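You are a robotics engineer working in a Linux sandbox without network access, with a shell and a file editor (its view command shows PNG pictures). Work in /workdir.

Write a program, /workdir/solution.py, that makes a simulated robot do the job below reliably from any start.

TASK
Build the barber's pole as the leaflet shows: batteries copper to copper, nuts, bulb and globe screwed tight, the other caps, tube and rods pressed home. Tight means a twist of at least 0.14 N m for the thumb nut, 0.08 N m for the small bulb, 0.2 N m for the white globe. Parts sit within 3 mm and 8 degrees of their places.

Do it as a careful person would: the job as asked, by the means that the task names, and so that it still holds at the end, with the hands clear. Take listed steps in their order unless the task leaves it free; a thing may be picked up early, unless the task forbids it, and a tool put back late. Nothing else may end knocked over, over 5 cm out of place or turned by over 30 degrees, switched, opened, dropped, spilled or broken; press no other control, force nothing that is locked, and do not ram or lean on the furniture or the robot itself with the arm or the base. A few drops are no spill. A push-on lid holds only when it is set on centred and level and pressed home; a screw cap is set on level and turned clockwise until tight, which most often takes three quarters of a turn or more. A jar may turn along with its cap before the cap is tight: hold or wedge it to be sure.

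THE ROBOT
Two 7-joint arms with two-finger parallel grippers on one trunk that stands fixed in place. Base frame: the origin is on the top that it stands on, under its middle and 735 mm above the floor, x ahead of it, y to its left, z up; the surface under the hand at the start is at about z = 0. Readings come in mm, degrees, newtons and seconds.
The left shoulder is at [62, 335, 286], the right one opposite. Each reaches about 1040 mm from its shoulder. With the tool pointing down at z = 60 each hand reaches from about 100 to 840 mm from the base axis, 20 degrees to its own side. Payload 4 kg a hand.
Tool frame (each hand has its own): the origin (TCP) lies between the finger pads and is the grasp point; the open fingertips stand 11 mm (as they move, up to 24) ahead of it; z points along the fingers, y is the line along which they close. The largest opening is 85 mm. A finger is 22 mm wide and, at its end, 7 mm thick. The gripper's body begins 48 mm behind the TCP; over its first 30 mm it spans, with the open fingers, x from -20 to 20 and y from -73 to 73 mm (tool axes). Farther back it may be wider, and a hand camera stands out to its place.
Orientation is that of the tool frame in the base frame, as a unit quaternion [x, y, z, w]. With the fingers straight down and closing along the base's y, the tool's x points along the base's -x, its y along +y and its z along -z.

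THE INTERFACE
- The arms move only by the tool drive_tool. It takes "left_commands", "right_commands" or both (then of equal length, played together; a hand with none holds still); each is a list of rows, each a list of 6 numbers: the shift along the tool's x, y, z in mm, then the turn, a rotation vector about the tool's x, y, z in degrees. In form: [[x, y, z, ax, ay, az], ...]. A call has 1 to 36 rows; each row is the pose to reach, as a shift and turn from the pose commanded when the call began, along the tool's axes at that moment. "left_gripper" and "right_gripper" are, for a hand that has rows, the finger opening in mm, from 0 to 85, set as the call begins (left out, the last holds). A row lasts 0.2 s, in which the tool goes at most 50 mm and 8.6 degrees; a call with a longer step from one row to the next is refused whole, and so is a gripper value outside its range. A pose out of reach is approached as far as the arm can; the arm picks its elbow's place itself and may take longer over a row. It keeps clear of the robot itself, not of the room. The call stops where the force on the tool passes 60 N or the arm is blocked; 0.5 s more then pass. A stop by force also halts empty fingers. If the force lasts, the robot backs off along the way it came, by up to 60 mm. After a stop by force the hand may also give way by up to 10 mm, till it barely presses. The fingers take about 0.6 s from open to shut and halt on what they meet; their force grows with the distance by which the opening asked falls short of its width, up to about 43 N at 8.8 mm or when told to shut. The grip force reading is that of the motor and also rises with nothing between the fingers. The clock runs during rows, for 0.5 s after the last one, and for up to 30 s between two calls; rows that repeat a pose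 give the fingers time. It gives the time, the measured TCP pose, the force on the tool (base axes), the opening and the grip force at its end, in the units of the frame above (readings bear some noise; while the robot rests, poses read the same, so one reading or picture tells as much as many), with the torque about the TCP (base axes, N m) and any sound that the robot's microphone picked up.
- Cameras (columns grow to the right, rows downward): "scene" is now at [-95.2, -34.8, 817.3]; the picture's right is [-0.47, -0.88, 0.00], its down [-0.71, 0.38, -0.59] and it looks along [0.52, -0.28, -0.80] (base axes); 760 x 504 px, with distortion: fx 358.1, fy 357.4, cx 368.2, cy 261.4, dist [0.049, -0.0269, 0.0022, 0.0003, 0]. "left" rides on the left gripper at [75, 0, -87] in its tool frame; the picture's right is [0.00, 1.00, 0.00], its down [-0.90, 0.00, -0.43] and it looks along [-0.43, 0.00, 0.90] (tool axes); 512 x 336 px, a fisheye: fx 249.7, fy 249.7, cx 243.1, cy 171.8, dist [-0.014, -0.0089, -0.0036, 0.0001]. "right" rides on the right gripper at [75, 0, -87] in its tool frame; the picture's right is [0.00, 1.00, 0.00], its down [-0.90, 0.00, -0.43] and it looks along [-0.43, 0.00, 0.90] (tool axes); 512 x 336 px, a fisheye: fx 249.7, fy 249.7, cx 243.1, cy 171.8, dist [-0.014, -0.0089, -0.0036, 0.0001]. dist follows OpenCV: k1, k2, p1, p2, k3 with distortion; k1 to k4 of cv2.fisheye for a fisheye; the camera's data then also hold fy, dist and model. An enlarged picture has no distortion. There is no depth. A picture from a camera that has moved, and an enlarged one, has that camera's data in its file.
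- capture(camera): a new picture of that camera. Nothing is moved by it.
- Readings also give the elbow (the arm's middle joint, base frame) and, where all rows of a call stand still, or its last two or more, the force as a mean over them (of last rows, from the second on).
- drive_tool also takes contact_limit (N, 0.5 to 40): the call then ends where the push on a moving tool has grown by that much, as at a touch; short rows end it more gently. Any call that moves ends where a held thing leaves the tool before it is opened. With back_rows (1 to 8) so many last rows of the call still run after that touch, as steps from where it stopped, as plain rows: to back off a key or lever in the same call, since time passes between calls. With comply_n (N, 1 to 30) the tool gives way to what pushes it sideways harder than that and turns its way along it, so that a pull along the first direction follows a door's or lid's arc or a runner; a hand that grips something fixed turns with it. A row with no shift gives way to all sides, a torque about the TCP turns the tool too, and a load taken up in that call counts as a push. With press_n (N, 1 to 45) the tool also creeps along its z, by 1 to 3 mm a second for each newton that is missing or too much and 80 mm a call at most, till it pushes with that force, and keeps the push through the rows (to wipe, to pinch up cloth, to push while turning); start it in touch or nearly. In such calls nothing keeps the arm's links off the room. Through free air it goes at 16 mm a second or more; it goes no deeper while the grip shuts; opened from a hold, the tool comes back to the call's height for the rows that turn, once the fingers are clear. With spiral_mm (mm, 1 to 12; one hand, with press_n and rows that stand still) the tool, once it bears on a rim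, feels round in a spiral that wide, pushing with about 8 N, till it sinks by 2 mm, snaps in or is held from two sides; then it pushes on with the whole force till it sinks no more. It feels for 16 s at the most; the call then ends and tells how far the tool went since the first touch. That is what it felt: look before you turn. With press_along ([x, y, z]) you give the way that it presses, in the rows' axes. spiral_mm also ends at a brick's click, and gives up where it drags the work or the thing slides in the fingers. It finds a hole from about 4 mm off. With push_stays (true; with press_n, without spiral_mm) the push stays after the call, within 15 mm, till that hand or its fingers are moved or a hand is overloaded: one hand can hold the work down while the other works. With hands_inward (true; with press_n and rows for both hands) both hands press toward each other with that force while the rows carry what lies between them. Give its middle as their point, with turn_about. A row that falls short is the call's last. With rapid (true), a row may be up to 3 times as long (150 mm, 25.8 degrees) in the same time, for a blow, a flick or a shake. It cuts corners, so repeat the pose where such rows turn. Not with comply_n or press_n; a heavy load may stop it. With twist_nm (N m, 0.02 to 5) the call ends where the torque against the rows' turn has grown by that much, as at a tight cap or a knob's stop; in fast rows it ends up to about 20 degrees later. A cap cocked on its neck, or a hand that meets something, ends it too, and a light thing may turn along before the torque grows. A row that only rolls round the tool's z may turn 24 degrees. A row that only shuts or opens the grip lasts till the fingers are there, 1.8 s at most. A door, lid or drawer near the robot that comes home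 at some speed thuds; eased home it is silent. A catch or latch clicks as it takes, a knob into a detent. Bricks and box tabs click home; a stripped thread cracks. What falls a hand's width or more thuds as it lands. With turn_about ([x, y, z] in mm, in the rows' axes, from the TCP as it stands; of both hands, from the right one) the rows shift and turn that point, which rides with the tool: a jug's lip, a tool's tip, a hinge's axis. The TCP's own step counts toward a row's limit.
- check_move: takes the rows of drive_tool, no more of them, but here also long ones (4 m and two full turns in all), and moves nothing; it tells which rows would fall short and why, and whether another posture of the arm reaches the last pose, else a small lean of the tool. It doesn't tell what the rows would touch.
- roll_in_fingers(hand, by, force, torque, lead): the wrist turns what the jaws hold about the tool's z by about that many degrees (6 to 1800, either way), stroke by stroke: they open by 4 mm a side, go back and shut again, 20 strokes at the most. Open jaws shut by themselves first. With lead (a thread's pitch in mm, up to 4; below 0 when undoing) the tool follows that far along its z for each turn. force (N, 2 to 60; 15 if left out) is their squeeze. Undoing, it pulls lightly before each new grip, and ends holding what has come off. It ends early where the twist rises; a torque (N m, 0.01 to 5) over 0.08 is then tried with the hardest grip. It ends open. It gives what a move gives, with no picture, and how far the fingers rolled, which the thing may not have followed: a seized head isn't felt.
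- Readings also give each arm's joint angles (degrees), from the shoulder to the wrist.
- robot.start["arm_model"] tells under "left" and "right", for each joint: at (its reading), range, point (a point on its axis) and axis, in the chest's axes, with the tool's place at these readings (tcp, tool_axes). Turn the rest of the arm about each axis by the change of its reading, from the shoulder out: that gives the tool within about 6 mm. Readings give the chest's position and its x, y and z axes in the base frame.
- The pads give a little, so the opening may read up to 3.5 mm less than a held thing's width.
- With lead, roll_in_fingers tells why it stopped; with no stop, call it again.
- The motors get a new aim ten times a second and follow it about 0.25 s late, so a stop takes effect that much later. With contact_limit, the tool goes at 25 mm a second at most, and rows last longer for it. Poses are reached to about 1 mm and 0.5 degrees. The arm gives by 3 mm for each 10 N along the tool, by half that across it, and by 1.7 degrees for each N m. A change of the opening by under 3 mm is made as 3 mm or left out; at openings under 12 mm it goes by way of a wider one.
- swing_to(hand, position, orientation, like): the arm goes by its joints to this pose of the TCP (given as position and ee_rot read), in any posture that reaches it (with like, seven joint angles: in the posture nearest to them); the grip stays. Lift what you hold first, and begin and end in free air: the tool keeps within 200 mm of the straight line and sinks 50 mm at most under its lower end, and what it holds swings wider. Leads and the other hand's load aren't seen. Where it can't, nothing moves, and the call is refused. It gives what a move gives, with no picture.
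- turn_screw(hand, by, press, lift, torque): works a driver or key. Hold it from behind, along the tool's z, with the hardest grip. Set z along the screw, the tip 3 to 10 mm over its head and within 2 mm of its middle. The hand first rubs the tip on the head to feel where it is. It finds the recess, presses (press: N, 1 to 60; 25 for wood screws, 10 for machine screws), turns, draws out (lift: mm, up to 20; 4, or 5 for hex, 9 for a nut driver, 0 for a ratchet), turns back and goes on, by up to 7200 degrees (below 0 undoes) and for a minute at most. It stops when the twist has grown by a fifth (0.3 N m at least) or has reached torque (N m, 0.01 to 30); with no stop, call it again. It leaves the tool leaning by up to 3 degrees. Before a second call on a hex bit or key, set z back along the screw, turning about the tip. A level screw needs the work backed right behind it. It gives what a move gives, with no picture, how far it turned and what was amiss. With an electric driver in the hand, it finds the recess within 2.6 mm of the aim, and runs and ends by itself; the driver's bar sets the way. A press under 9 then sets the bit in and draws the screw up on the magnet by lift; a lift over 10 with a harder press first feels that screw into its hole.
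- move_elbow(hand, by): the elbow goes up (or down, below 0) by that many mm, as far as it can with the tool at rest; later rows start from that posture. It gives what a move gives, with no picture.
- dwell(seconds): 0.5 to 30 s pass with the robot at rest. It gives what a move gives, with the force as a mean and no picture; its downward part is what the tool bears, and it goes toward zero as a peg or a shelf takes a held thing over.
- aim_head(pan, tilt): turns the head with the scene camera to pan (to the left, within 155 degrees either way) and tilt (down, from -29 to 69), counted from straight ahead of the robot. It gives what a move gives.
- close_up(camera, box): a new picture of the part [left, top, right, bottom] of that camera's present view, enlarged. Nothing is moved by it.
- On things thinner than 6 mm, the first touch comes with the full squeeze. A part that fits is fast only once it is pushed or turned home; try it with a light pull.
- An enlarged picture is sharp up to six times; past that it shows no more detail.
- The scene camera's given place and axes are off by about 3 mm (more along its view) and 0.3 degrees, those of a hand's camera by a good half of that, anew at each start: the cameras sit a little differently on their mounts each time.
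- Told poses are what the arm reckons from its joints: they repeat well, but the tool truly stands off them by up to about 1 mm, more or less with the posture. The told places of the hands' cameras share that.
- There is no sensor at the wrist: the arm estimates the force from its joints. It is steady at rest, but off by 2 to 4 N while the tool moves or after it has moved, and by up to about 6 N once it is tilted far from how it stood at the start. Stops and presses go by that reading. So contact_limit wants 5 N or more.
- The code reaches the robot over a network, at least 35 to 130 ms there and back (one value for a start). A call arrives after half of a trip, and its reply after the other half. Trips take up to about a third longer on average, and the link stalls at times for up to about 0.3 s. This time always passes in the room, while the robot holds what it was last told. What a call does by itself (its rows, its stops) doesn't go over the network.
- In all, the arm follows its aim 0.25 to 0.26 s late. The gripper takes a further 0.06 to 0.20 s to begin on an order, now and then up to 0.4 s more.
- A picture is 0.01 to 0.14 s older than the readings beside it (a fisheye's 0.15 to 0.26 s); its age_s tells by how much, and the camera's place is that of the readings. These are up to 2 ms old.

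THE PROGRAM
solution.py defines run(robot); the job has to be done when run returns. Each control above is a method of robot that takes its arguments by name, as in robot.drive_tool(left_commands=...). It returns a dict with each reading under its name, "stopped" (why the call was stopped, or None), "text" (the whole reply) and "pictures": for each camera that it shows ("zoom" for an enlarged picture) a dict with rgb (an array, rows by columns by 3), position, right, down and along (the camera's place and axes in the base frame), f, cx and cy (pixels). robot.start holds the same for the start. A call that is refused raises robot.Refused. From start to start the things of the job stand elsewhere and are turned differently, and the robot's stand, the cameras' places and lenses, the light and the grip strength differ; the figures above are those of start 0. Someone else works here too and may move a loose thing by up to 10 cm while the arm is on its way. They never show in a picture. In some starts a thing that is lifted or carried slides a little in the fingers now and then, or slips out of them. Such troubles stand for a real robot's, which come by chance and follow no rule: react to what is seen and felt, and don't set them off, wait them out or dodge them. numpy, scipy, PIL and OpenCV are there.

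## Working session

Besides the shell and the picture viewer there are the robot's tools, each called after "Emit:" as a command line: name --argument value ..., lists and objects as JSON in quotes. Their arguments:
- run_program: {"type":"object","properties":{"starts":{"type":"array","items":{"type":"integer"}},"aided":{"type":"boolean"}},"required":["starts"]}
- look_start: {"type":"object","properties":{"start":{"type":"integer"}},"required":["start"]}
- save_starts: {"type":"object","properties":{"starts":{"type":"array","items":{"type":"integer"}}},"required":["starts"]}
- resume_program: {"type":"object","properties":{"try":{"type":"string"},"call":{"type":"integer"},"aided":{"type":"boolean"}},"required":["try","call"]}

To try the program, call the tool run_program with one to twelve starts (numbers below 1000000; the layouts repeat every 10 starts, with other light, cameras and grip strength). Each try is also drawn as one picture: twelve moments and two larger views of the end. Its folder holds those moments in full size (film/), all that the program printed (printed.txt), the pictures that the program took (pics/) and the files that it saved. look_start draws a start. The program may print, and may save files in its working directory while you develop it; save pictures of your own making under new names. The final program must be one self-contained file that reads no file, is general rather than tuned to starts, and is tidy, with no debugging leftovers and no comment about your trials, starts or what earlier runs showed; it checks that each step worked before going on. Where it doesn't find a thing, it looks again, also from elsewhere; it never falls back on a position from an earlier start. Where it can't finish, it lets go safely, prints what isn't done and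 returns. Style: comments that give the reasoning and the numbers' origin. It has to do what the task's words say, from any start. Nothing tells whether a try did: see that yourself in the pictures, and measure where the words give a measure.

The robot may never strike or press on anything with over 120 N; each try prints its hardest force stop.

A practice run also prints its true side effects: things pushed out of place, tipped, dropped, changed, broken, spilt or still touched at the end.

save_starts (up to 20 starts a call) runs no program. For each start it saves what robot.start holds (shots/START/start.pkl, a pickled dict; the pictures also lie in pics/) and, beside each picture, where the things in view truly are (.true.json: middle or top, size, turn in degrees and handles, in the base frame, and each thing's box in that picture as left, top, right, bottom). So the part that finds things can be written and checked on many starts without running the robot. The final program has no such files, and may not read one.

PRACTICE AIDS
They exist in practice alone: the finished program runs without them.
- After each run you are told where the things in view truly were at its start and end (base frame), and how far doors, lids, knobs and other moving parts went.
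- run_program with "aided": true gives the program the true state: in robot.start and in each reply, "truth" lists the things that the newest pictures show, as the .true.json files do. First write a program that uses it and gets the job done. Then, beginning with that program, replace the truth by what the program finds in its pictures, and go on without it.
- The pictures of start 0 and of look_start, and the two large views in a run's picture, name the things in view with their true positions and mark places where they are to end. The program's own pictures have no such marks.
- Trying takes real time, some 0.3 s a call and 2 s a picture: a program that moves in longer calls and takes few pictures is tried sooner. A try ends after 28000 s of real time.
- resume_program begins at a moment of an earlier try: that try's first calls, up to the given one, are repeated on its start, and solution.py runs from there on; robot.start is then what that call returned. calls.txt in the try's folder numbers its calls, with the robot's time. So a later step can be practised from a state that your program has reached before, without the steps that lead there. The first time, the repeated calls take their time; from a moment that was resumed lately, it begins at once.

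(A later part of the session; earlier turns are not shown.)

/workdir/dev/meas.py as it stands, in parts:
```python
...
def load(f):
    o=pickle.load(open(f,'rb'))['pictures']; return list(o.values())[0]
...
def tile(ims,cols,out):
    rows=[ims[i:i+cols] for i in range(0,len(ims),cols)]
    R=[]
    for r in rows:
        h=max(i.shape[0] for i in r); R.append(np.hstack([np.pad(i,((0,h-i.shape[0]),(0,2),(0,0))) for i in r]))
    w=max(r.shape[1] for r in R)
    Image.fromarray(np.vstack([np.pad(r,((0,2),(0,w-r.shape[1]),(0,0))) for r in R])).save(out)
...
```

Emit:
run_program --starts '[10,11,12,13,14,15,16,17,18,19]'

```text
start 10: the program ran to its end; ended at 27 s after 18 calls; force stops 0; side effects: none; picture: runs/007_start10/film.png
truly, at the start (base frame, mm): iron pole foot middle [446.0, -245.0, 30.0], turned 137.0 degrees; gear motor middle [654.0, -217.0, 24.0], turned 118.0 degrees; round battery middle [654.0, -576.0, 19.0], turned 149.0 degrees; round battery middle [681.0, -531.0, 19.0], turned 149.0 degrees; red pole cover middle [573.0, -418.0, 23.0], turned 144.0 degrees; striped drum middle [285.0, -300.0, 70.0], turned 158.0 degrees; open sign middle [224.0, 88.0, 25.0], turned 123.0 degrees; thumb nut middle [642.0, -294.0, 7.0], turned 116.0 degrees; thumb nut middle [694.0, -329.0, 7.0], turned 99.0 degrees; ribbed switch cap middle [288.0, 153.0, 8.0], turned 136.0 degrees; drive disc middle [753.0, -405.0, 15.0], turned 135.0 degrees; clear tube middle [218.0, -218.0, 80.0], turned 130.0 degrees; guard rod middle [196.0, -62.0, 92.0], turned 116.0 degrees; guard rod middle [178.0, -26.0, 92.0], turned 116.0 degrees; guard rod middle [161.0, 10.0, 92.0], turned 116.0 degrees; guard rod middle [144.0, 46.0, 92.0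], turned 116.0 degrees
truly, at the end (base frame, mm): iron pole foot middle [446.0, -245.0, 30.0], turned 137.0 degrees; gear motor middle [654.0, -217.0, 24.0], turned 118.0 degrees; round battery middle [654.0, -576.0, 19.0], turned 149.0 degrees; round battery middle [681.0, -531.0, 19.0], turned 149.0 degrees; red pole cover middle [573.0, -418.0, 23.0], turned 144.0 degrees; striped drum middle [285.0, -300.0, 70.0], turned 158.0 degrees; open sign middle [224.0, 88.0, 25.0], turned 123.0 degrees; thumb nut middle [642.0, -294.0, 7.0], turned 116.0 degrees; thumb nut middle [694.0, -329.0, 7.0], turned 99.0 degrees; ribbed switch cap middle [288.0, 153.0, 8.0], turned 136.0 degrees; drive disc middle [753.0, -405.0, 15.0], turned 135.0 degrees; clear tube middle [218.0, -218.0, 80.0], turned 130.0 degrees; guard rod middle [196.0, -62.0, 92.0], turned 116.0 degrees; guard rod middle [178.0, -26.0, 92.0], turned 116.0 degrees; guard rod middle [161.0, 10.0, 92.0], turned 116.0 degrees; guard rod middle [144.0, 46.0, 92.0], turned 116.0 degrees
40.789589643478394 26.9

start 11: the program ran to its end; ended at 27 s after 18 calls; force stops 0; side effects: none; picture: runs/007_start11/film.png
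truly, at the start (base frame, mm): iron pole foot middle [436.0, -248.0, 30.0], turned 140.0 degrees; gear motor middle [606.0, -224.0, 24.0], turned 136.0 degrees; round battery middle [649.0, -601.0, 19.0], turned 132.0 degrees; round battery middle [688.0, -566.0, 19.0], turned 132.0 degrees; red pole cover middle [571.0, -430.0, 23.0], turned 119.0 degrees; striped drum middle [293.0, -307.0, 70.0], turned 120.0 degrees; open sign middle [217.0, 137.0, 25.0], turned 126.0 degrees; thumb nut middle [677.0, -270.0, 7.0], turned 168.0 degrees; thumb nut middle [693.0, -326.0, 7.0], turned 125.0 degrees; ribbed switch cap middle [324.0, 94.0, 8.0], turned 123.0 degrees; drive disc middle [763.0, -457.0, 15.0], turned 157.0 degrees; clear tube middle [156.0, -254.0, 80.0], turned 162.0 degrees; guard rod middle [202.0, -74.0, 92.0], turned 134.0 degrees; guard rod middle [174.0, -45.0, 92.0], turned 134.0 degrees; guard rod middle [146.0, -16.0, 92.0], turned 134.0 degrees; guard rod middle [118.0, 12.0, 92.0], turned 134.0 degrees
truly, at the end (base frame, mm): iron pole foot middle [436.0, -248.0, 30.0], turned 140.0 degrees; gear motor middle [606.0, -224.0, 24.0], turned 136.0 degrees; round battery middle [649.0, -601.0, 19.0], turned 132.0 degrees; round battery middle [688.0, -566.0, 19.0], turned 132.0 degrees; red pole cover middle [571.0, -430.0, 23.0], turned 119.0 degrees; striped drum middle [293.0, -307.0, 70.0], turned 120.0 degrees; open sign middle [217.0, 137.0, 25.0], turned 126.0 degrees; thumb nut middle [677.0, -270.0, 7.0], turned 168.0 degrees; thumb nut middle [693.0, -326.0, 7.0], turned 125.0 degrees; ribbed switch cap middle [324.0, 94.0, 8.0], turned 123.0 degrees; drive disc middle [763.0, -457.0, 15.0], turned 157.0 degrees; clear tube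 middle [156.0, -254.0, 80.0], turned 162.0 degrees; guard rod middle [202.0, -74.0, 92.0], turned 134.0 degrees; guard rod middle [174.0, -45.0, 92.0], turned 134.0 degrees; guard rod middle [146.0, -16.0, 92.0], turned 134.0 degrees; guard rod middle [118.0, 12.0, 92.0], turned 134.0 degrees
57.983906507492065 27.0

start 12: the program ran to its end; ended at 28 s after 18 calls; force stops 0; side effects: none; picture: runs/007_start12/film.png
truly, at the start (base frame, mm): iron pole foot middle [416.0, -204.0, 30.0], turned 128.0 degrees; gear motor middle [612.0, -236.0, 24.0], turned 131.0 degrees; round battery middle [635.0, -534.0, 19.0], turned 132.0 degrees; round battery middle [674.0, -499.0, 19.0], turned 132.0 degrees; red pole cover middle [556.0, -360.0, 23.0], turned 129.0 degrees; striped drum middle [263.0, -141.0, 70.0], turned 141.0 degrees; open sign middle [145.0, 96.0, 25.0], turned 127.0 degrees; thumb nut middle [600.0, -135.0, 7.0], turned 118.0 degrees; thumb nut middle [674.0, -192.0, 7.0], turned 142.0 degrees; ribbed switch cap middle [312.0, 192.0, 8.0], turned 158.0 degrees; drive disc middle [816.0, -346.0, 15.0], turned 152.0 degrees; clear tube middle [190.0, -42.0, 80.0], turned 138.0 degrees; guard rod middle [154.0, -156.0, 92.0], turned 131.0 degrees; guard rod middle [127.0, -125.0, 92.0], turned 131.0 degrees; guard rod middle [101.0, -95.0, 92.0], turned 131.0 degrees; guard rod middle [75.0, -65.0, 92.0], turned 131.0 degrees
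truly, at the end (base frame, mm): iron pole foot middle [416.0, -204.0, 30.0], turned 128.0 degrees; gear motor middle [612.0, -236.0, 24.0], turned 131.0 degrees; round battery middle [635.0, -534.0, 19.0], turned 132.0 degrees; round battery middle [674.0, -499.0, 19.0], turned 132.0 degrees; red pole cover middle [556.0, -360.0, 23.0], turned 129.0 degrees; striped drum middle [263.0, -141.0, 70.0], turned 141.0 degrees; open sign middle [145.0, 96.0, 25.0], turned 127.0 degrees; thumb nut middle [600.0, -135.0, 7.0], turned 118.0 degrees; thumb nut middle [674.0, -192.0, 7.0], turned 142.0 degrees; ribbed switch cap middle [312.0, 192.0, 8.0], turned 158.0 degrees; drive disc middle [816.0, -346.0, 15.0], turned 152.0 degrees; clear tube middle [190.0, -42.0, 80.0], turned 138.0 degrees; guard rod middle [154.0, -156.0, 92.0], turned 131.0 degrees; guard rod middle [127.0, -125.0, 92.0], turned 131.0 degrees; guard rod middle [101.0, -95.0, 92.0], turned 131.0 degrees; guard rod middle [75.0, -65.0, 92.0], turned 131.0 degrees
59.72040629386902 27.6

start 13: the program ran to its end; ended at 62 s after 76 calls; force stops 0; side effects: none; picture: runs/007_start13/film.png
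truly, at the start (base frame, mm): iron pole foot middle [406.0, -203.0, 30.0], turned 133.0 degrees; gear motor middle [640.0, -184.0, 24.0], turned 158.0 degrees; round battery middle [720.0, -504.0, 19.0], turned 153.0 degrees; round battery middle [743.0, -458.0, 19.0], turned 153.0 degrees; red pole cover middle [536.0, -370.0, 23.0], turned 136.0 degrees; striped drum middle [287.0, -300.0, 70.0], turned 159.0 degrees; open sign middle [206.0, 148.0, 25.0], turned 152.0 degrees; thumb nut middle [588.0, -220.0, 7.0], turned 102.0 degrees; thumb nut middle [623.0, -256.0, 7.0], turned 148.0 degrees; ribbed switch cap middle [271.0, 187.0, 8.0], turned 146.0 degrees; drive disc middle [723.0, -252.0, 15.0], turned 142.0 degrees; clear tube middle [171.0, -157.0, 80.0], turned 169.0 degrees; guard rod middle [148.0, 25.0, 92.0], turned 132.0 degrees; guard rod middle [121.0, 55.0, 92.0], turned 132.0 degrees; guard rod middle [94.0, 84.0, 92.0], turned 132.0 degrees; guard rod middle [67.0, 114.0, 92.0], turned 132.0 degrees
truly, at the end (base frame, mm): iron pole foot middle [406.0, -203.0, 30.0], turned 133.0 degrees; gear motor middle [640.0, -184.0, 24.0], turned 158.0 degrees; round battery middle [720.0, -504.0, 19.0], turned 153.0 degrees; round battery middle [743.0, -458.0, 19.0], turned 153.0 degrees; red pole cover middle [536.0, -370.0, 23.0], turned 136.0 degrees; striped drum middle [287.0, -300.0, 70.0], turned 159.0 degrees; open sign middle [206.0, 148.0, 25.0], turned 152.0 degrees; thumb nut middle [588.0, -220.0, 7.0], turned 102.0 degrees; thumb nut middle [623.0, -256.0, 7.0], turned 148.0 degrees; ribbed switch cap middle [271.0, 187.0, 8.0], turned 146.0 degrees; drive disc middle [723.0, -252.0, 15.0], turned 142.0 degrees; clear tube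 middle [171.0, -157.0, 80.0], turned 169.0 degrees; guard rod middle [148.0, 25.0, 92.0], turned 132.0 degrees; guard rod middle [121.0, 55.0, 92.0], turned 132.0 degrees; guard rod middle [94.0, 84.0, 92.0], turned 132.0 degrees; guard rod middle [67.0, 114.0, 92.0], turned 132.0 degrees

right_ft_torque: [0.21, 0.02, 0.03]
right_grip_width: 85.1
right_gripper_force: 0.0
right_joint angles: [150.9, -57.6, 38.1, 104.4, 53.9, 117.5, 175.1]
right_elbow: [371.9, -496.0, 513.8]
right hand out of reach, approached as far as the arm can: row 1 (row 1: joint 6, 7 at its end (1 is at the shoulder); short by 5.0 mm and 4.0 degrees)
right joints allow a turn about the tool's z of: [360.0, 0.0]
chest position: [0.1, 0.1, 285.9]
chest axes: [[1.0, 0.0, 0.0], [0.0, 1.0, 0.0], [0.0, 0.0, 1.0]]
head pan, tilt: [-25.4, 63.0]
290 45 None clock: 60.8
left_position: [329.2, 719.7, 379.3]
left_ee_rot: [-0.574, 0.819, -0.002, 0.0]
left_contact_force: [0.2, 1.1, 1.6]
left_ft_torque: [-0.03, -0.03, 0.01]
left_grip_width: 85.1
left_gripper_force: 0.0
left_joint angles: [-45.6, 22.4, 16.8, 65.7, -6.6, 92.9, 170.8]
left_elbow: [169.1, 449.9, 674.1]
right_position: [359.6, -206.4, 379.3]
right_ee_rot: [0.727, -0.675, 0.047, -0.121]
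right_contact_force: [1.2, 0.3, -0.1]
right_ft_torque: [0.28, -0.02, 0.02]
right_grip_width: 85.1
right_gripper_force: 0.1
right_joint angles: [150.9, -57.7, 37.9, 104.5, 53.8, 117.5, 175.3]
right_elbow: [371.9, -496.0, 513.8]
right hand out of reach, approached as far as the arm can: row 1 (row 1: joint 6, 7 at its end (1 is at the shoulder); short by 3.0 mm and 3.0 degrees)
right joints allow a turn about the tool's z of: [360.0, 0.0]
chest position: [0.1, 0.1, 285.9]
chest axes: [[1.0, 0.0, 0.0], [0.0, 1.0, 0.0], [0.0, 0.0, 1.0]]
head pan, tilt: [-25.4, 63.0]
290 10 None clock: 61.7
left_position: [329.2, 719.7, 379.3]
left_ee_rot: [-0.574, 0.819, -0.002, 0.0]
left_contact_force: [0.1, 1.1, 1.6]
left_ft_torque: [-0.04, -0.03, -0.01]
left_grip_width: 85.1
left_gripper_force: 0.2
left_joint angles: [-45.6, 22.4, 16.8, 65.7, -6.6, 92.9, 170.8]
left_elbow: [169.1, 449.9, 674.1]
right_position: [358.2, -206.1, 378.1]
right_ee_rot: [0.73, -0.671, 0.051, -0.122]
right_contact_force: [0.9, 0.1, -0.2]
right_ft_torque: [0.31, -0.11, 0.09]
right_grip_width: 85.1
right_gripper_force: 0.0
right_joint angles: [151.0, -57.6, 37.8, 105.0, 53.8, 117.3, 175.3]
right_elbow: [372.1, -495.1, 515.0]
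right hand out of reach, approached as far as the arm can: row 1 (row 1: joint 6, 7 at its end (1 is at the shoulder); short by 5.0 mm and 4.0 degrees)
right joints allow a turn about the tool's z of: [360.0, 0.0]
chest position: [0.1, 0.1, 285.9]
chest axes: [[1.0, 0.0, 0.0], [0.0, 1.0, 0.0], [0.0, 0.0, 1.0]]
head pan, tilt: [-25.4, 63.0]
90.93061375617981 61.7

start 14: the program ran to its end; ended at 28 s after 18 calls; force stops 0; side effects: none; picture: runs/007_start14/film.png
truly, at the start (base frame, mm): iron pole foot middle [412.0, -197.0, 30.0], turned 141.0 degrees; gear motor middle [552.0, -117.0, 24.0], turned 124.0 degrees; round battery middle [656.0, -542.0, 19.0], turned 130.0 degrees; round battery middle [696.0, -509.0, 19.0], turned 130.0 degrees; red pole cover middle [543.0, -394.0, 23.0], turned 126.0 degrees; striped drum middle [258.0, -115.0, 70.0], turned 129.0 degrees; open sign middle [216.0, 158.0, 25.0], turned 135.0 degrees; thumb nut middle [678.0, -180.0, 7.0], turned 127.0 degrees; thumb nut middle [714.0, -379.0, 7.0], turned 112.0 degrees; ribbed switch cap middle [279.0, 202.0, 8.0], turned 139.0 degrees; drive disc middle [752.0, -327.0, 15.0], turned 170.0 degrees; clear tube middle [171.0, -139.0, 80.0], turned 123.0 degrees; guard rod middle [180.0, -17.0, 92.0], turned 129.0 degrees; guard rod middle [155.0, 14.0, 92.0], turned 129.0 degrees; guard rod middle [130.0, 46.0, 92.0], turned 129.0 degrees; guard rod middle [105.0, 77.0, 92.0], turned 129.0 degrees
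truly, at the end (base frame, mm): iron pole foot middle [412.0, -197.0, 30.0], turned 141.0 degrees; gear motor middle [552.0, -117.0, 24.0], turned 124.0 degrees; round battery middle [656.0, -542.0, 19.0], turned 130.0 degrees; round battery middle [696.0, -509.0, 19.0], turned 130.0 degrees; red pole cover middle [543.0, -394.0, 23.0], turned 126.0 degrees; striped drum middle [258.0, -115.0, 70.0], turned 129.0 degrees; open sign middle [216.0, 158.0, 25.0], turned 135.0 degrees; thumb nut middle [678.0, -180.0, 7.0], turned 127.0 degrees; thumb nut middle [714.0, -379.0, 7.0], turned 112.0 degrees; ribbed switch cap middle [279.0, 202.0, 8.0], turned 139.0 degrees; drive disc middle [752.0, -327.0, 15.0], turned 170.0 degrees; clear tube middle [171.0, -139.0, 80.0], turned 123.0 degrees; guard rod middle [180.0, -17.0, 92.0], turned 129.0 degrees; guard rod middle [155.0, 14.0, 92.0], turned 129.0 degrees; guard rod middle [130.0, 46.0, 92.0], turned 129.0 degrees; guard rod middle [105.0, 77.0, 92.0], turned 129.0 degrees
59.336055755615234 27.5

start 15: the program ran to its end; ended at 27 s after 18 calls; force stops 0; side effects: none; picture: runs/007_start15/film.png
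truly, at the start (base frame, mm): iron pole foot middle [480.0, -215.0, 30.0], turned 134.0 degrees; gear motor middle [644.0, -173.0, 24.0], turned 170.0 degrees; round battery middle [759.0, -495.0, 19.0], turned 131.0 degrees; round battery middle [798.0, -461.0, 19.0], turned 131.0 degrees; red pole cover middle [607.0, -406.0, 23.0], turned 126.0 degrees; striped drum middle [305.0, -330.0, 70.0], turned 125.0 degrees; open sign middle [104.0, 40.0, 25.0], turned 158.0 degrees; thumb nut middle [681.0, -255.0, 7.0], turned 144.0 degrees; thumb nut middle [722.0, -214.0, 7.0], turned 123.0 degrees; ribbed switch cap middle [270.0, 125.0, 8.0], turned 160.0 degrees; drive disc middle [730.0, -326.0, 15.0], turned 174.0 degrees; clear tube middle [265.0, -243.0, 80.0], turned 149.0 degrees; guard rod middle [164.0, -161.0, 92.0], turned 131.0 degrees; guard rod middle [138.0, -131.0, 92.0], turned 131.0 degrees; guard rod middle [112.0, -101.0, 92.0], turned 131.0 degrees; guard rod middle [86.0, -70.0, 92.0], turned 131.0 degrees
truly, at the end (base frame, mm): iron pole foot middle [480.0, -215.0, 30.0], turned 134.0 degrees; gear motor middle [644.0, -173.0, 24.0], turned 170.0 degrees; round battery middle [759.0, -495.0, 19.0], turned 131.0 degrees; round battery middle [798.0, -461.0, 19.0], turned 131.0 degrees; red pole cover middle [607.0, -406.0, 23.0], turned 126.0 degrees; striped drum middle [305.0, -330.0, 70.0], turned 125.0 degrees; open sign middle [104.0, 40.0, 25.0], turned 158.0 degrees; thumb nut middle [681.0, -255.0, 7.0], turned 144.0 degrees; thumb nut middle [722.0, -214.0, 7.0], turned 123.0 degrees; ribbed switch cap middle [270.0, 125.0, 8.0], turned 160.0 degrees; drive disc middle [730.0, -326.0, 15.0], turned 174.0 degrees; clear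 tube middle [265.0, -243.0, 80.0], turned 149.0 degrees; guard rod middle [164.0, -161.0, 92.0], turned 131.0 degrees; guard rod middle [138.0, -131.0, 92.0], turned 131.0 degrees; guard rod middle [112.0, -101.0, 92.0], turned 131.0 degrees; guard rod middle [86.0, -70.0, 92.0], turned 131.0 degrees
59.113205671310425 26.9

start 16: the program ran to its end; ended at 28 s after 18 calls; force stops 0; side effects: none; picture: runs/007_start16/film.png
truly, at the start (base frame, mm): iron pole foot middle [412.0, -183.0, 30.0], turned 135.0 degrees; gear motor middle [588.0, -125.0, 24.0], turned 131.0 degrees; round battery middle [622.0, -556.0, 19.0], turned 120.0 degrees; round battery middle [667.0, -530.0, 19.0], turned 120.0 degrees; red pole cover middle [563.0, -352.0, 23.0], turned 132.0 degrees; striped drum middle [285.0, -260.0, 70.0], turned 124.0 degrees; open sign middle [190.0, 149.0, 25.0], turned 139.0 degrees; thumb nut middle [677.0, -290.0, 7.0], turned 162.0 degrees; thumb nut middle [711.0, -244.0, 7.0], turned 157.0 degrees; ribbed switch cap middle [240.0, 176.0, 8.0], turned 145.0 degrees; drive disc middle [747.0, -436.0, 15.0], turned 151.0 degrees; clear tube middle [229.0, -80.0, 80.0], turned 136.0 degrees; guard rod middle [183.0, -28.0, 92.0], turned 133.0 degrees; guard rod middle [156.0, 2.0, 92.0], turned 133.0 degrees; guard rod middle [129.0, 31.0, 92.0], turned 133.0 degrees; guard rod middle [102.0, 60.0, 92.0], turned 133.0 degrees
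truly, at the end (base frame, mm): iron pole foot middle [412.0, -183.0, 30.0], turned 135.0 degrees; gear motor middle [588.0, -125.0, 24.0], turned 131.0 degrees; round battery middle [622.0, -556.0, 19.0], turned 120.0 degrees; round battery middle [667.0, -530.0, 19.0], turned 120.0 degrees; red pole cover middle [563.0, -352.0, 23.0], turned 132.0 degrees; striped drum middle [285.0, -260.0, 70.0], turned 124.0 degrees; open sign middle [190.0, 149.0, 25.0], turned 139.0 degrees; thumb nut middle [677.0, -290.0, 7.0], turned 162.0 degrees; thumb nut middle [711.0, -244.0, 7.0], turned 157.0 degrees; ribbed switch cap middle [240.0, 176.0, 8.0], turned 145.0 degrees; drive disc middle [747.0, -436.0, 15.0], turned 151.0 degrees; clear tube middle [229.0, -80.0, 80.0], turned 136.0 degrees; guard rod middle [183.0, -28.0, 92.0], turned 133.0 degrees; guard rod middle [156.0, 2.0, 92.0], turned 133.0 degrees; guard rod middle [129.0, 31.0, 92.0], turned 133.0 degrees; guard rod middle [102.0, 60.0, 92.0], turned 133.0 degrees
51.65257406234741 27.8

start 17: the program ran to its end; ended at 65 s after 78 calls; force stops 0; side effects: none; picture: runs/007_start17/film.png
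truly, at the start (base frame, mm): iron pole foot middle [371.0, -171.0, 30.0], turned 126.0 degrees; gear motor middle [587.0, -114.0, 24.0], turned 130.0 degrees; round battery middle [695.0, -444.0, 19.0], turned 162.0 degrees; round battery middle [711.0, -395.0, 19.0], turned 162.0 degrees; red pole cover middle [519.0, -351.0, 23.0], turned 135.0 degrees; striped drum middle [205.0, -73.0, 70.0], turned 164.0 degrees; open sign middle [187.0, 251.0, 25.0], turned 109.0 degrees; thumb nut middle [631.0, -265.0, 7.0], turned 157.0 degrees; thumb nut middle [643.0, -161.0, 7.0], turned 112.0 degrees; ribbed switch cap middle [328.0, 181.0, 8.0], turned 141.0 degrees; drive disc middle [675.0, -226.0, 15.0], turned 153.0 degrees; clear tube middle [202.0, -219.0, 80.0], turned 147.0 degrees; guard rod middle [138.0, 14.0, 92.0], turned 136.0 degrees; guard rod middle [109.0, 42.0, 92.0], turned 136.0 degrees; guard rod middle [81.0, 70.0, 92.0], turned 136.0 degrees; guard rod middle [52.0, 98.0, 92.0], turned 136.0 degrees
truly, at the end (base frame, mm): iron pole foot middle [371.0, -171.0, 30.0], turned 126.0 degrees; gear motor middle [587.0, -114.0, 24.0], turned 130.0 degrees; round battery middle [695.0, -444.0, 19.0], turned 162.0 degrees; round battery middle [711.0, -395.0, 19.0], turned 162.0 degrees; red pole cover middle [519.0, -351.0, 23.0], turned 135.0 degrees; striped drum middle [205.0, -73.0, 70.0], turned 164.0 degrees; open sign middle [187.0, 251.0, 25.0], turned 109.0 degrees; thumb nut middle [631.0, -265.0, 7.0], turned 157.0 degrees; thumb nut middle [643.0, -161.0, 7.0], turned 112.0 degrees; ribbed switch cap middle [328.0, 181.0, 8.0], turned 141.0 degrees; drive disc middle [675.0, -226.0, 15.0], turned 153.0 degrees; clear tube middle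 [202.0, -219.0, 80.0], turned 147.0 degrees; guard rod middle [138.0, 14.0, 92.0], turned 136.0 degrees; guard rod middle [109.0, 42.0, 92.0], turned 136.0 degrees; guard rod middle [81.0, 70.0, 92.0], turned 136.0 degrees; guard rod middle [52.0, 98.0, 92.0], turned 136.0 degrees
: [-0.2, -0.06, 0.08]
right_grip_width: 85.1
right_gripper_force: 0.1
right_joint angles: [-22.9, 57.9, -137.8, 101.6, 58.5, 117.0, 175.7]
right_elbow: [380.1, -483.0, 513.1]
right hand out of reach, approached as far as the arm can: row 1 (row 1: joint 6, 7 at its end (1 is at the shoulder); short by 6.0 mm and 4.0 degrees)
right joints allow a turn about the tool's z of: [360.0, 0.0]
chest position: [-0.1, 0.1, 286.0]
chest axes: [[1.0, 0.0, 0.0], [0.0, 1.0, 0.0], [0.0, 0.0, 1.0]]
head pan, tilt: [-9.5, 61.1]
290 45 None clock: 64.1
left_position: [329.5, 719.6, 379.8]
left_ee_rot: [-0.574, 0.819, -0.001, -0.001]
left_contact_force: [-0.8, -1.5, -0.1]
left_ft_torque: [0.25, -0.18, 0.05]
left_grip_width: 85.1
left_gripper_force: 0.0
left_joint angles: [-47.1, 22.5, 14.0, 65.3, -5.4, 93.0, 169.7]
left_elbow: [166.1, 452.9, 674.0]
right_position: [367.2, -191.4, 377.9]
right_ee_rot: [0.729, -0.671, 0.048, -0.125]
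right_contact_force: [-0.1, 0.4, -0.9]
right_ft_torque: [-0.14, -0.1, 0.06]
right_grip_width: 85.1
right_gripper_force: 0.0
right_joint angles: [-22.9, 57.8, -137.8, 101.7, 58.3, 116.9, 175.5]
right_elbow: [379.0, -482.9, 513.9]
right hand out of reach, approached as far as the arm can: row 1 (row 1: joint 6, 7 at its end (1 is at the shoulder); short by 3.0 mm and 3.0 degrees)
right joints allow a turn about the tool's z of: [360.0, 0.0]
chest position: [-0.1, 0.1, 286.0]
chest axes: [[1.0, 0.0, 0.0], [0.0, 1.0, 0.0], [0.0, 0.0, 1.0]]
head pan, tilt: [-9.5, 61.1]
290 10 None clock: 65.1
left_position: [329.5, 719.6, 379.8]
left_ee_rot: [-0.574, 0.819, -0.001, -0.001]
left_contact_force: [-0.8, -1.5, 0.0]
left_ft_torque: [0.26, -0.18, 0.05]
left_grip_width: 85.1
left_gripper_force: 0.2
left_joint angles: [-47.1, 22.5, 14.0, 65.3, -5.4, 93.0, 169.7]
left_elbow: [166.1, 452.9, 674.0]
right_position: [366.1, -192.2, 376.6]
right_ee_rot: [0.732, -0.668, 0.05, -0.121]
right_contact_force: [-0.4, -0.1, -0.7]
right_ft_torque: [0.03, -0.03, 0.07]
right_grip_width: 85.1
right_gripper_force: 0.0
right_joint angles: [-22.7, 57.8, -137.7, 101.8, 58.1, 117.1, 175.8]
right_elbow: [380.0, -482.0, 513.9]
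right hand out of reach, approached as far as the arm can: row 1 (row 1: joint 6, 7 at its end (1 is at the shoulder); short by 5.0 mm and 4.0 degrees)
right joints allow a turn about the tool's z of: [360.0, 0.0]
chest position: [-0.1, 0.1, 286.0]
chest axes: [[1.0, 0.0, 0.0], [0.0, 1.0, 0.0], [0.0, 0.0, 1.0]]
head pan, tilt: [-9.5, 61.1]
104.13583064079285 65.1

start 18: the program ran to its end; ended at 62 s after 78 calls; force stops 0; side effects: none; picture: runs/007_start18/film.png
truly, at the start (base frame, mm): iron pole foot middle [448.0, -192.0, 30.0], turned 135.0 degrees; gear motor middle [582.0, -150.0, 24.0], turned 146.0 degrees; round battery middle [663.0, -476.0, 19.0], turned 113.0 degrees; round battery middle [711.0, -456.0, 19.0], turned 113.0 degrees; red pole cover middle [546.0, -364.0, 23.0], turned 135.0 degrees; striped drum middle [275.0, -230.0, 70.0], turned 115.0 degrees; open sign middle [157.0, 104.0, 25.0], turned 136.0 degrees; thumb nut middle [630.0, -250.0, 7.0], turned 108.0 degrees; thumb nut middle [712.0, -222.0, 7.0], turned 162.0 degrees; ribbed switch cap middle [379.0, 108.0, 8.0], turned 107.0 degrees; drive disc middle [724.0, -357.0, 15.0], turned 155.0 degrees; clear tube middle [210.0, -69.0, 80.0], turned 135.0 degrees; guard rod middle [182.0, -165.0, 92.0], turned 142.0 degrees; guard rod middle [150.0, -140.0, 92.0], turned 142.0 degrees; guard rod middle [119.0, -116.0, 92.0], turned 142.0 degrees; guard rod middle [87.0, -91.0, 92.0], turned 142.0 degrees
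truly, at the end (base frame, mm): iron pole foot middle [448.0, -192.0, 30.0], turned 135.0 degrees; gear motor middle [582.0, -150.0, 24.0], turned 146.0 degrees; round battery middle [663.0, -476.0, 19.0], turned 113.0 degrees; round battery middle [711.0, -456.0, 19.0], turned 113.0 degrees; red pole cover middle [546.0, -364.0, 23.0], turned 135.0 degrees; striped drum middle [275.0, -230.0, 70.0], turned 115.0 degrees; open sign middle [157.0, 104.0, 25.0], turned 136.0 degrees; thumb nut middle [630.0, -250.0, 7.0], turned 108.0 degrees; thumb nut middle [712.0, -222.0, 7.0], turned 162.0 degrees; ribbed switch cap middle [379.0, 108.0, 8.0], turned 107.0 degrees; drive disc middle [724.0, -357.0, 15.0], turned 155.0 degrees; clear tube middle [210.0, -69.0, 80.0], turned 135.0 degrees; guard rod middle [182.0, -165.0, 92.0], turned 142.0 degrees; guard rod middle [150.0, -140.0, 92.0], turned 142.0 degrees; guard rod middle [119.0, -116.0, 92.0], turned 142.0 degrees; guard rod middle [87.0, -91.0, 92.0], turned 142.0 degrees
_torque: [0.12, -0.21, 0.13]
right_grip_width: 85.2
right_gripper_force: 0.0
right_joint angles: [-23.4, 58.0, -138.2, 101.8, 58.2, 117.3, 175.3]
right_elbow: [378.9, -486.0, 512.2]
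right hand out of reach, approached as far as the arm can: row 1 (row 1: joint 6, 7 at its end (1 is at the shoulder); short by 6.0 mm and 4.0 degrees)
right joints allow a turn about the tool's z of: [360.0, 0.0]
chest position: [-0.1, 0.0, 285.6]
chest axes: [[1.0, 0.0, 0.0], [0.0, 1.0, 0.0], [0.0, 0.0, 1.0]]
head pan, tilt: [-3.7, 62.7]
290 45 None clock: 61.0
left_position: [329.7, 719.7, 379.6]
left_ee_rot: [-0.574, 0.819, -0.001, 0.001]
left_contact_force: [-0.5, 0.0, 0.0]
left_ft_torque: [0.04, 0.0, -0.04]
left_grip_width: 85.2
left_gripper_force: 0.1
left_joint angles: [-44.1, 22.5, 19.1, 65.6, -7.3, 92.9, 171.4]
left_elbow: [173.0, 447.0, 674.0]
right_position: [366.5, -195.5, 377.8]
right_ee_rot: [0.729, -0.672, 0.049, -0.121]
right_contact_force: [-1.0, -0.4, 0.6]
right_ft_torque: [0.24, -0.07, 0.12]
right_grip_width: 85.2
right_gripper_force: 0.0
right_joint angles: [-23.1, 57.9, -138.0, 101.7, 57.9, 117.5, 175.5]
right_elbow: [379.0, -484.0, 513.0]
right hand out of reach, approached as far as the arm can: row 1 (row 1: joint 6, 7 at its end (1 is at the shoulder); short by 3.0 mm and 3.0 degrees)
right joints allow a turn about the tool's z of: [360.0, 0.0]
chest position: [-0.1, 0.0, 285.6]
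chest axes: [[1.0, 0.0, 0.0], [0.0, 1.0, 0.0], [0.0, 0.0, 1.0]]
head pan, tilt: [-3.7, 62.7]
290 10 None clock: 61.9
left_position: [329.7, 719.7, 379.7]
left_ee_rot: [-0.574, 0.819, -0.001, 0.001]
left_contact_force: [-0.5, 0.1, 0.0]
left_ft_torque: [0.02, 0.01, -0.05]
left_grip_width: 85.2
left_gripper_force: 0.1
left_joint angles: [-44.1, 22.5, 19.1, 65.6, -7.3, 92.9, 171.4]
left_elbow: [173.0, 447.0, 674.0]
right_position: [365.4, -195.4, 377.6]
right_ee_rot: [0.729, -0.672, 0.049, -0.121]
right_contact_force: [-1.9, -0.1, 1.0]
right_ft_torque: [0.19, -0.3, 0.14]
right_grip_width: 85.2
right_gripper_force: 0.0
right_joint angles: [-23.1, 57.8, -138.1, 101.8, 57.8, 117.4, 175.3]
right_elbow: [379.0, -484.1, 513.9]
right hand out of reach, approached as far as the arm can: row 1 (row 1: joint 6, 7 at its end (1 is at the shoulder); short by 5.0 mm and 4.0 degrees)
right joints allow a turn about the tool's z of: [360.0, 0.0]
chest position: [-0.1, 0.0, 285.6]
chest axes: [[1.0, 0.0, 0.0], [0.0, 1.0, 0.0], [0.0, 0.0, 1.0]]
head pan, tilt: [-3.7, 62.7]
107.70316767692566 61.9

start 19: the program ran to its end; ended at 27 s after 18 calls; force stops 0; side effects: none; picture: runs/007_start19/film.png
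truly, at the start (base frame, mm): iron pole foot middle [432.0, -245.0, 30.0], turned 131.0 degrees; gear motor middle [659.0, -182.0, 24.0], turned 162.0 degrees; round battery middle [698.0, -581.0, 19.0], turned 142.0 degrees; round battery middle [730.0, -540.0, 19.0], turned 142.0 degrees; red pole cover middle [578.0, -376.0, 23.0], turned 136.0 degrees; striped drum middle [292.0, -188.0, 70.0], turned 111.0 degrees; open sign middle [220.0, 100.0, 25.0], turned 102.0 degrees; thumb nut middle [696.0, -257.0, 7.0], turned 116.0 degrees; thumb nut middle [752.0, -403.0, 7.0], turned 130.0 degrees; ribbed switch cap middle [395.0, 107.0, 8.0], turned 132.0 degrees; drive disc middle [781.0, -482.0, 15.0], turned 151.0 degrees; clear tube middle [248.0, -110.0, 80.0], turned 125.0 degrees; guard rod middle [169.0, -160.0, 92.0], turned 139.0 degrees; guard rod middle [139.0, -134.0, 92.0], turned 139.0 degrees; guard rod middle [108.0, -108.0, 92.0], turned 139.0 degrees; guard rod middle [78.0, -82.0, 92.0], turned 139.0 degrees
truly, at the end (base frame, mm): iron pole foot middle [432.0, -245.0, 30.0], turned 131.0 degrees; gear motor middle [659.0, -182.0, 24.0], turned 162.0 degrees; round battery middle [698.0, -581.0, 19.0], turned 142.0 degrees; round battery middle [730.0, -540.0, 19.0], turned 142.0 degrees; red pole cover middle [578.0, -376.0, 23.0], turned 136.0 degrees; striped drum middle [292.0, -188.0, 70.0], turned 111.0 degrees; open sign middle [220.0, 100.0, 25.0], turned 102.0 degrees; thumb nut middle [696.0, -257.0, 7.0], turned 116.0 degrees; thumb nut middle [752.0, -403.0, 7.0], turned 130.0 degrees; ribbed switch cap middle [395.0, 107.0, 8.0], turned 132.0 degrees; drive disc middle [781.0, -482.0, 15.0], turned 151.0 degrees; clear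 tube middle [248.0, -110.0, 80.0], turned 125.0 degrees; guard rod middle [169.0, -160.0, 92.0], turned 139.0 degrees; guard rod middle [139.0, -134.0, 92.0], turned 139.0 degrees; guard rod middle [108.0, -108.0, 92.0], turned 139.0 degrees; guard rod middle [78.0, -82.0, 92.0], turned 139.0 degrees
47.604121923446655 27.2
```

```bash
ls /workdir/runs
```

```text
002_start0
003_start0
004_start0
005_start0
006_start7
007_start10
007_start11
007_start12
007_start13
007_start14
007_start15
007_start16
007_start17
007_start18
007_start19
```

```bash
cd /workdir; for s in 13 17; do grep -E "right_joint|right_position|reach|^[0-9]+ -?[0-9]+ " runs/007_start$s/printed.txt | head -8; cat runs/007_start$s/pics/000_right.json | cut -c1-150; echo; head -8 runs/007_start$s/calls.txt; done
```

```text
560 -20 None clock: 8.0
right_position: [452.4, -396.2, 407.7]
right_joint angles: [124.0, -51.3, 56.8, 82.8, 56.1, 117.4, 175.5]
right hand out of reach, approached as far as the arm can: row 7 (row 7: joint 6, 7 at its end (1 is at the shoulder); short by 10.0 mm and 7.0 degrees)
560 5 None clock: 8.9
right_position: [451.6, -394.7, 406.7]
right_joint angles: [124.1, -51.3, 56.8, 83.1, 56.1, 117.3, 175.6]
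right hand out of reach, approached as far as the arm can: row 1 (row 1: joint 6, 7 at its end (1 is at the shoulder); short by 4.0 mm and 3.0 degrees)
{"position": [338.8, -354.1, 410.4], "right": [0.0003, 1.0, 0.0009], "down": [0.9019, -0.0006, 0.4319], "along": [0.4319, 0.0007, -0.9019], "f": 249.7

1 4.6 s drive_tool
2 6.0 s drive_tool
3 8.0 s drive_tool
4 8.1 s close_up
5 8.9 s drive_tool
6 9.0 s close_up
7 9.8 s drive_tool
8 10.7 s drive_tool
560 -20 None clock: 8.6
right_position: [471.3, -374.2, 406.8]
right_joint angles: [-46.8, 51.4, -118.9, 78.0, 59.7, 117.3, 175.4]
right hand out of reach, approached as far as the arm can: row 7 (row 7: joint 6, 7 at its end (1 is at the shoulder); short by 9.0 mm and 6.0 degrees)
560 5 None clock: 9.5
right_position: [471.8, -372.8, 406.8]
right_joint angles: [-46.5, 51.3, -118.7, 77.9, 59.7, 117.3, 175.7]
right hand out of reach, approached as far as the arm can: row 1 (row 1: joint 6, 7 at its end (1 is at the shoulder); short by 4.0 mm and 4.0 degrees)
{"position": [362.9, -320.4, 349.9], "right": [0.0003, 1.0, 0.0018], "down": [0.9011, -0.0011, 0.4336], "along": [0.4336, 0.0015, -0.9011], "f": 249.7

1 4.7 s drive_tool
2 6.5 s drive_tool
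3 8.6 s drive_tool
4 8.7 s close_up
5 9.5 s drive_tool
6 9.7 s close_up
7 10.5 s drive_tool
8 10.6 s close_up
```

```bash
cd /workdir; python3 - <<'E'
import sys,glob; sys.path.insert(0,'dev')
from meas import *
ims=[]
for d in sorted(glob.glob('runs/007_start*')):
    o=pickle.load(open(d+'/survey.pkl','rb'))
    out=[]
    for k in (0,2,5,6,7):
        im=o[k]['pictures']['zoom']['rgb'].astype(float)[:320]+4
        l=np.log(im); a=l[...,0]-l[...,1]; b=l[...,2]-l[...,1]
        m=(a>.05)&(a<.5)&(b<-.3)&(b>-1)
        out.append('%.2f/%.2f/%d'%(np.median(a[m]),np.median(b[m]),np.median(im[...,1][m])) if m.sum()>100 else '-')
    g=o[6]['pictures']['zoom']['rgb'].astype(np.float32)[...,1]
    print(d[-7:],out, 'noise %.2f'%(np.median(np.abs(cv2.Laplacian(g,-1)))/3), o[0]['pictures']['zoom']['f'])
    ims.append(o[5]['pictures']['zoom']['rgb'][:400,56:456])
tile(ims,5,'pics/a.png')
E
```

```text
start10 ['0.25/-0.44/154', '0.24/-0.43/168', '0.25/-0.44/171', '0.25/-0.45/152', '0.25/-0.45/154'] noise 0.67 431.9
start11 ['0.21/-0.37/131', '0.21/-0.37/150', '0.21/-0.36/133', '0.21/-0.37/131', '0.22/-0.37/126'] noise 1.00 431.9
start12 ['0.27/-0.40/135', '0.27/-0.40/148', '0.28/-0.40/122', '0.28/-0.41/127', '0.28/-0.41/122'] noise 0.67 431.9
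start13 ['0.26/-0.38/145', '0.27/-0.38/137', '0.26/-0.38/143', '0.26/-0.38/151', '0.26/-0.38/159'] noise 1.00 431.9
start14 ['0.29/-0.42/141', '0.28/-0.43/143', '0.29/-0.42/140', '0.30/-0.43/127', '0.30/-0.43/134'] noise 1.00 431.9
start15 ['0.26/-0.40/129', '0.26/-0.40/145', '0.26/-0.40/139', '0.26/-0.40/140', '0.26/-0.41/133'] noise 1.00 431.9
start16 ['0.24/-0.38/127', '0.24/-0.38/145', '0.24/-0.38/119', '0.25/-0.38/132', '0.25/-0.38/135'] noise 1.33 431.9
start17 ['0.25/-0.39/140', '0.26/-0.40/128', '0.25/-0.39/148', '0.26/-0.40/140', '0.25/-0.39/154'] noise 2.00 431.9
start18 ['0.24/-0.39/134', '0.24/-0.39/140', '0.23/-0.38/143', '0.23/-0.38/148', '0.23/-0.38/147'] noise 1.00 431.9
start19 ['0.19/-0.38/137', '0.19/-0.38/146', '0.19/-0.37/128', '0.19/-0.38/129', '0.19/-0.38/134'] noise 1.33 431.9
```

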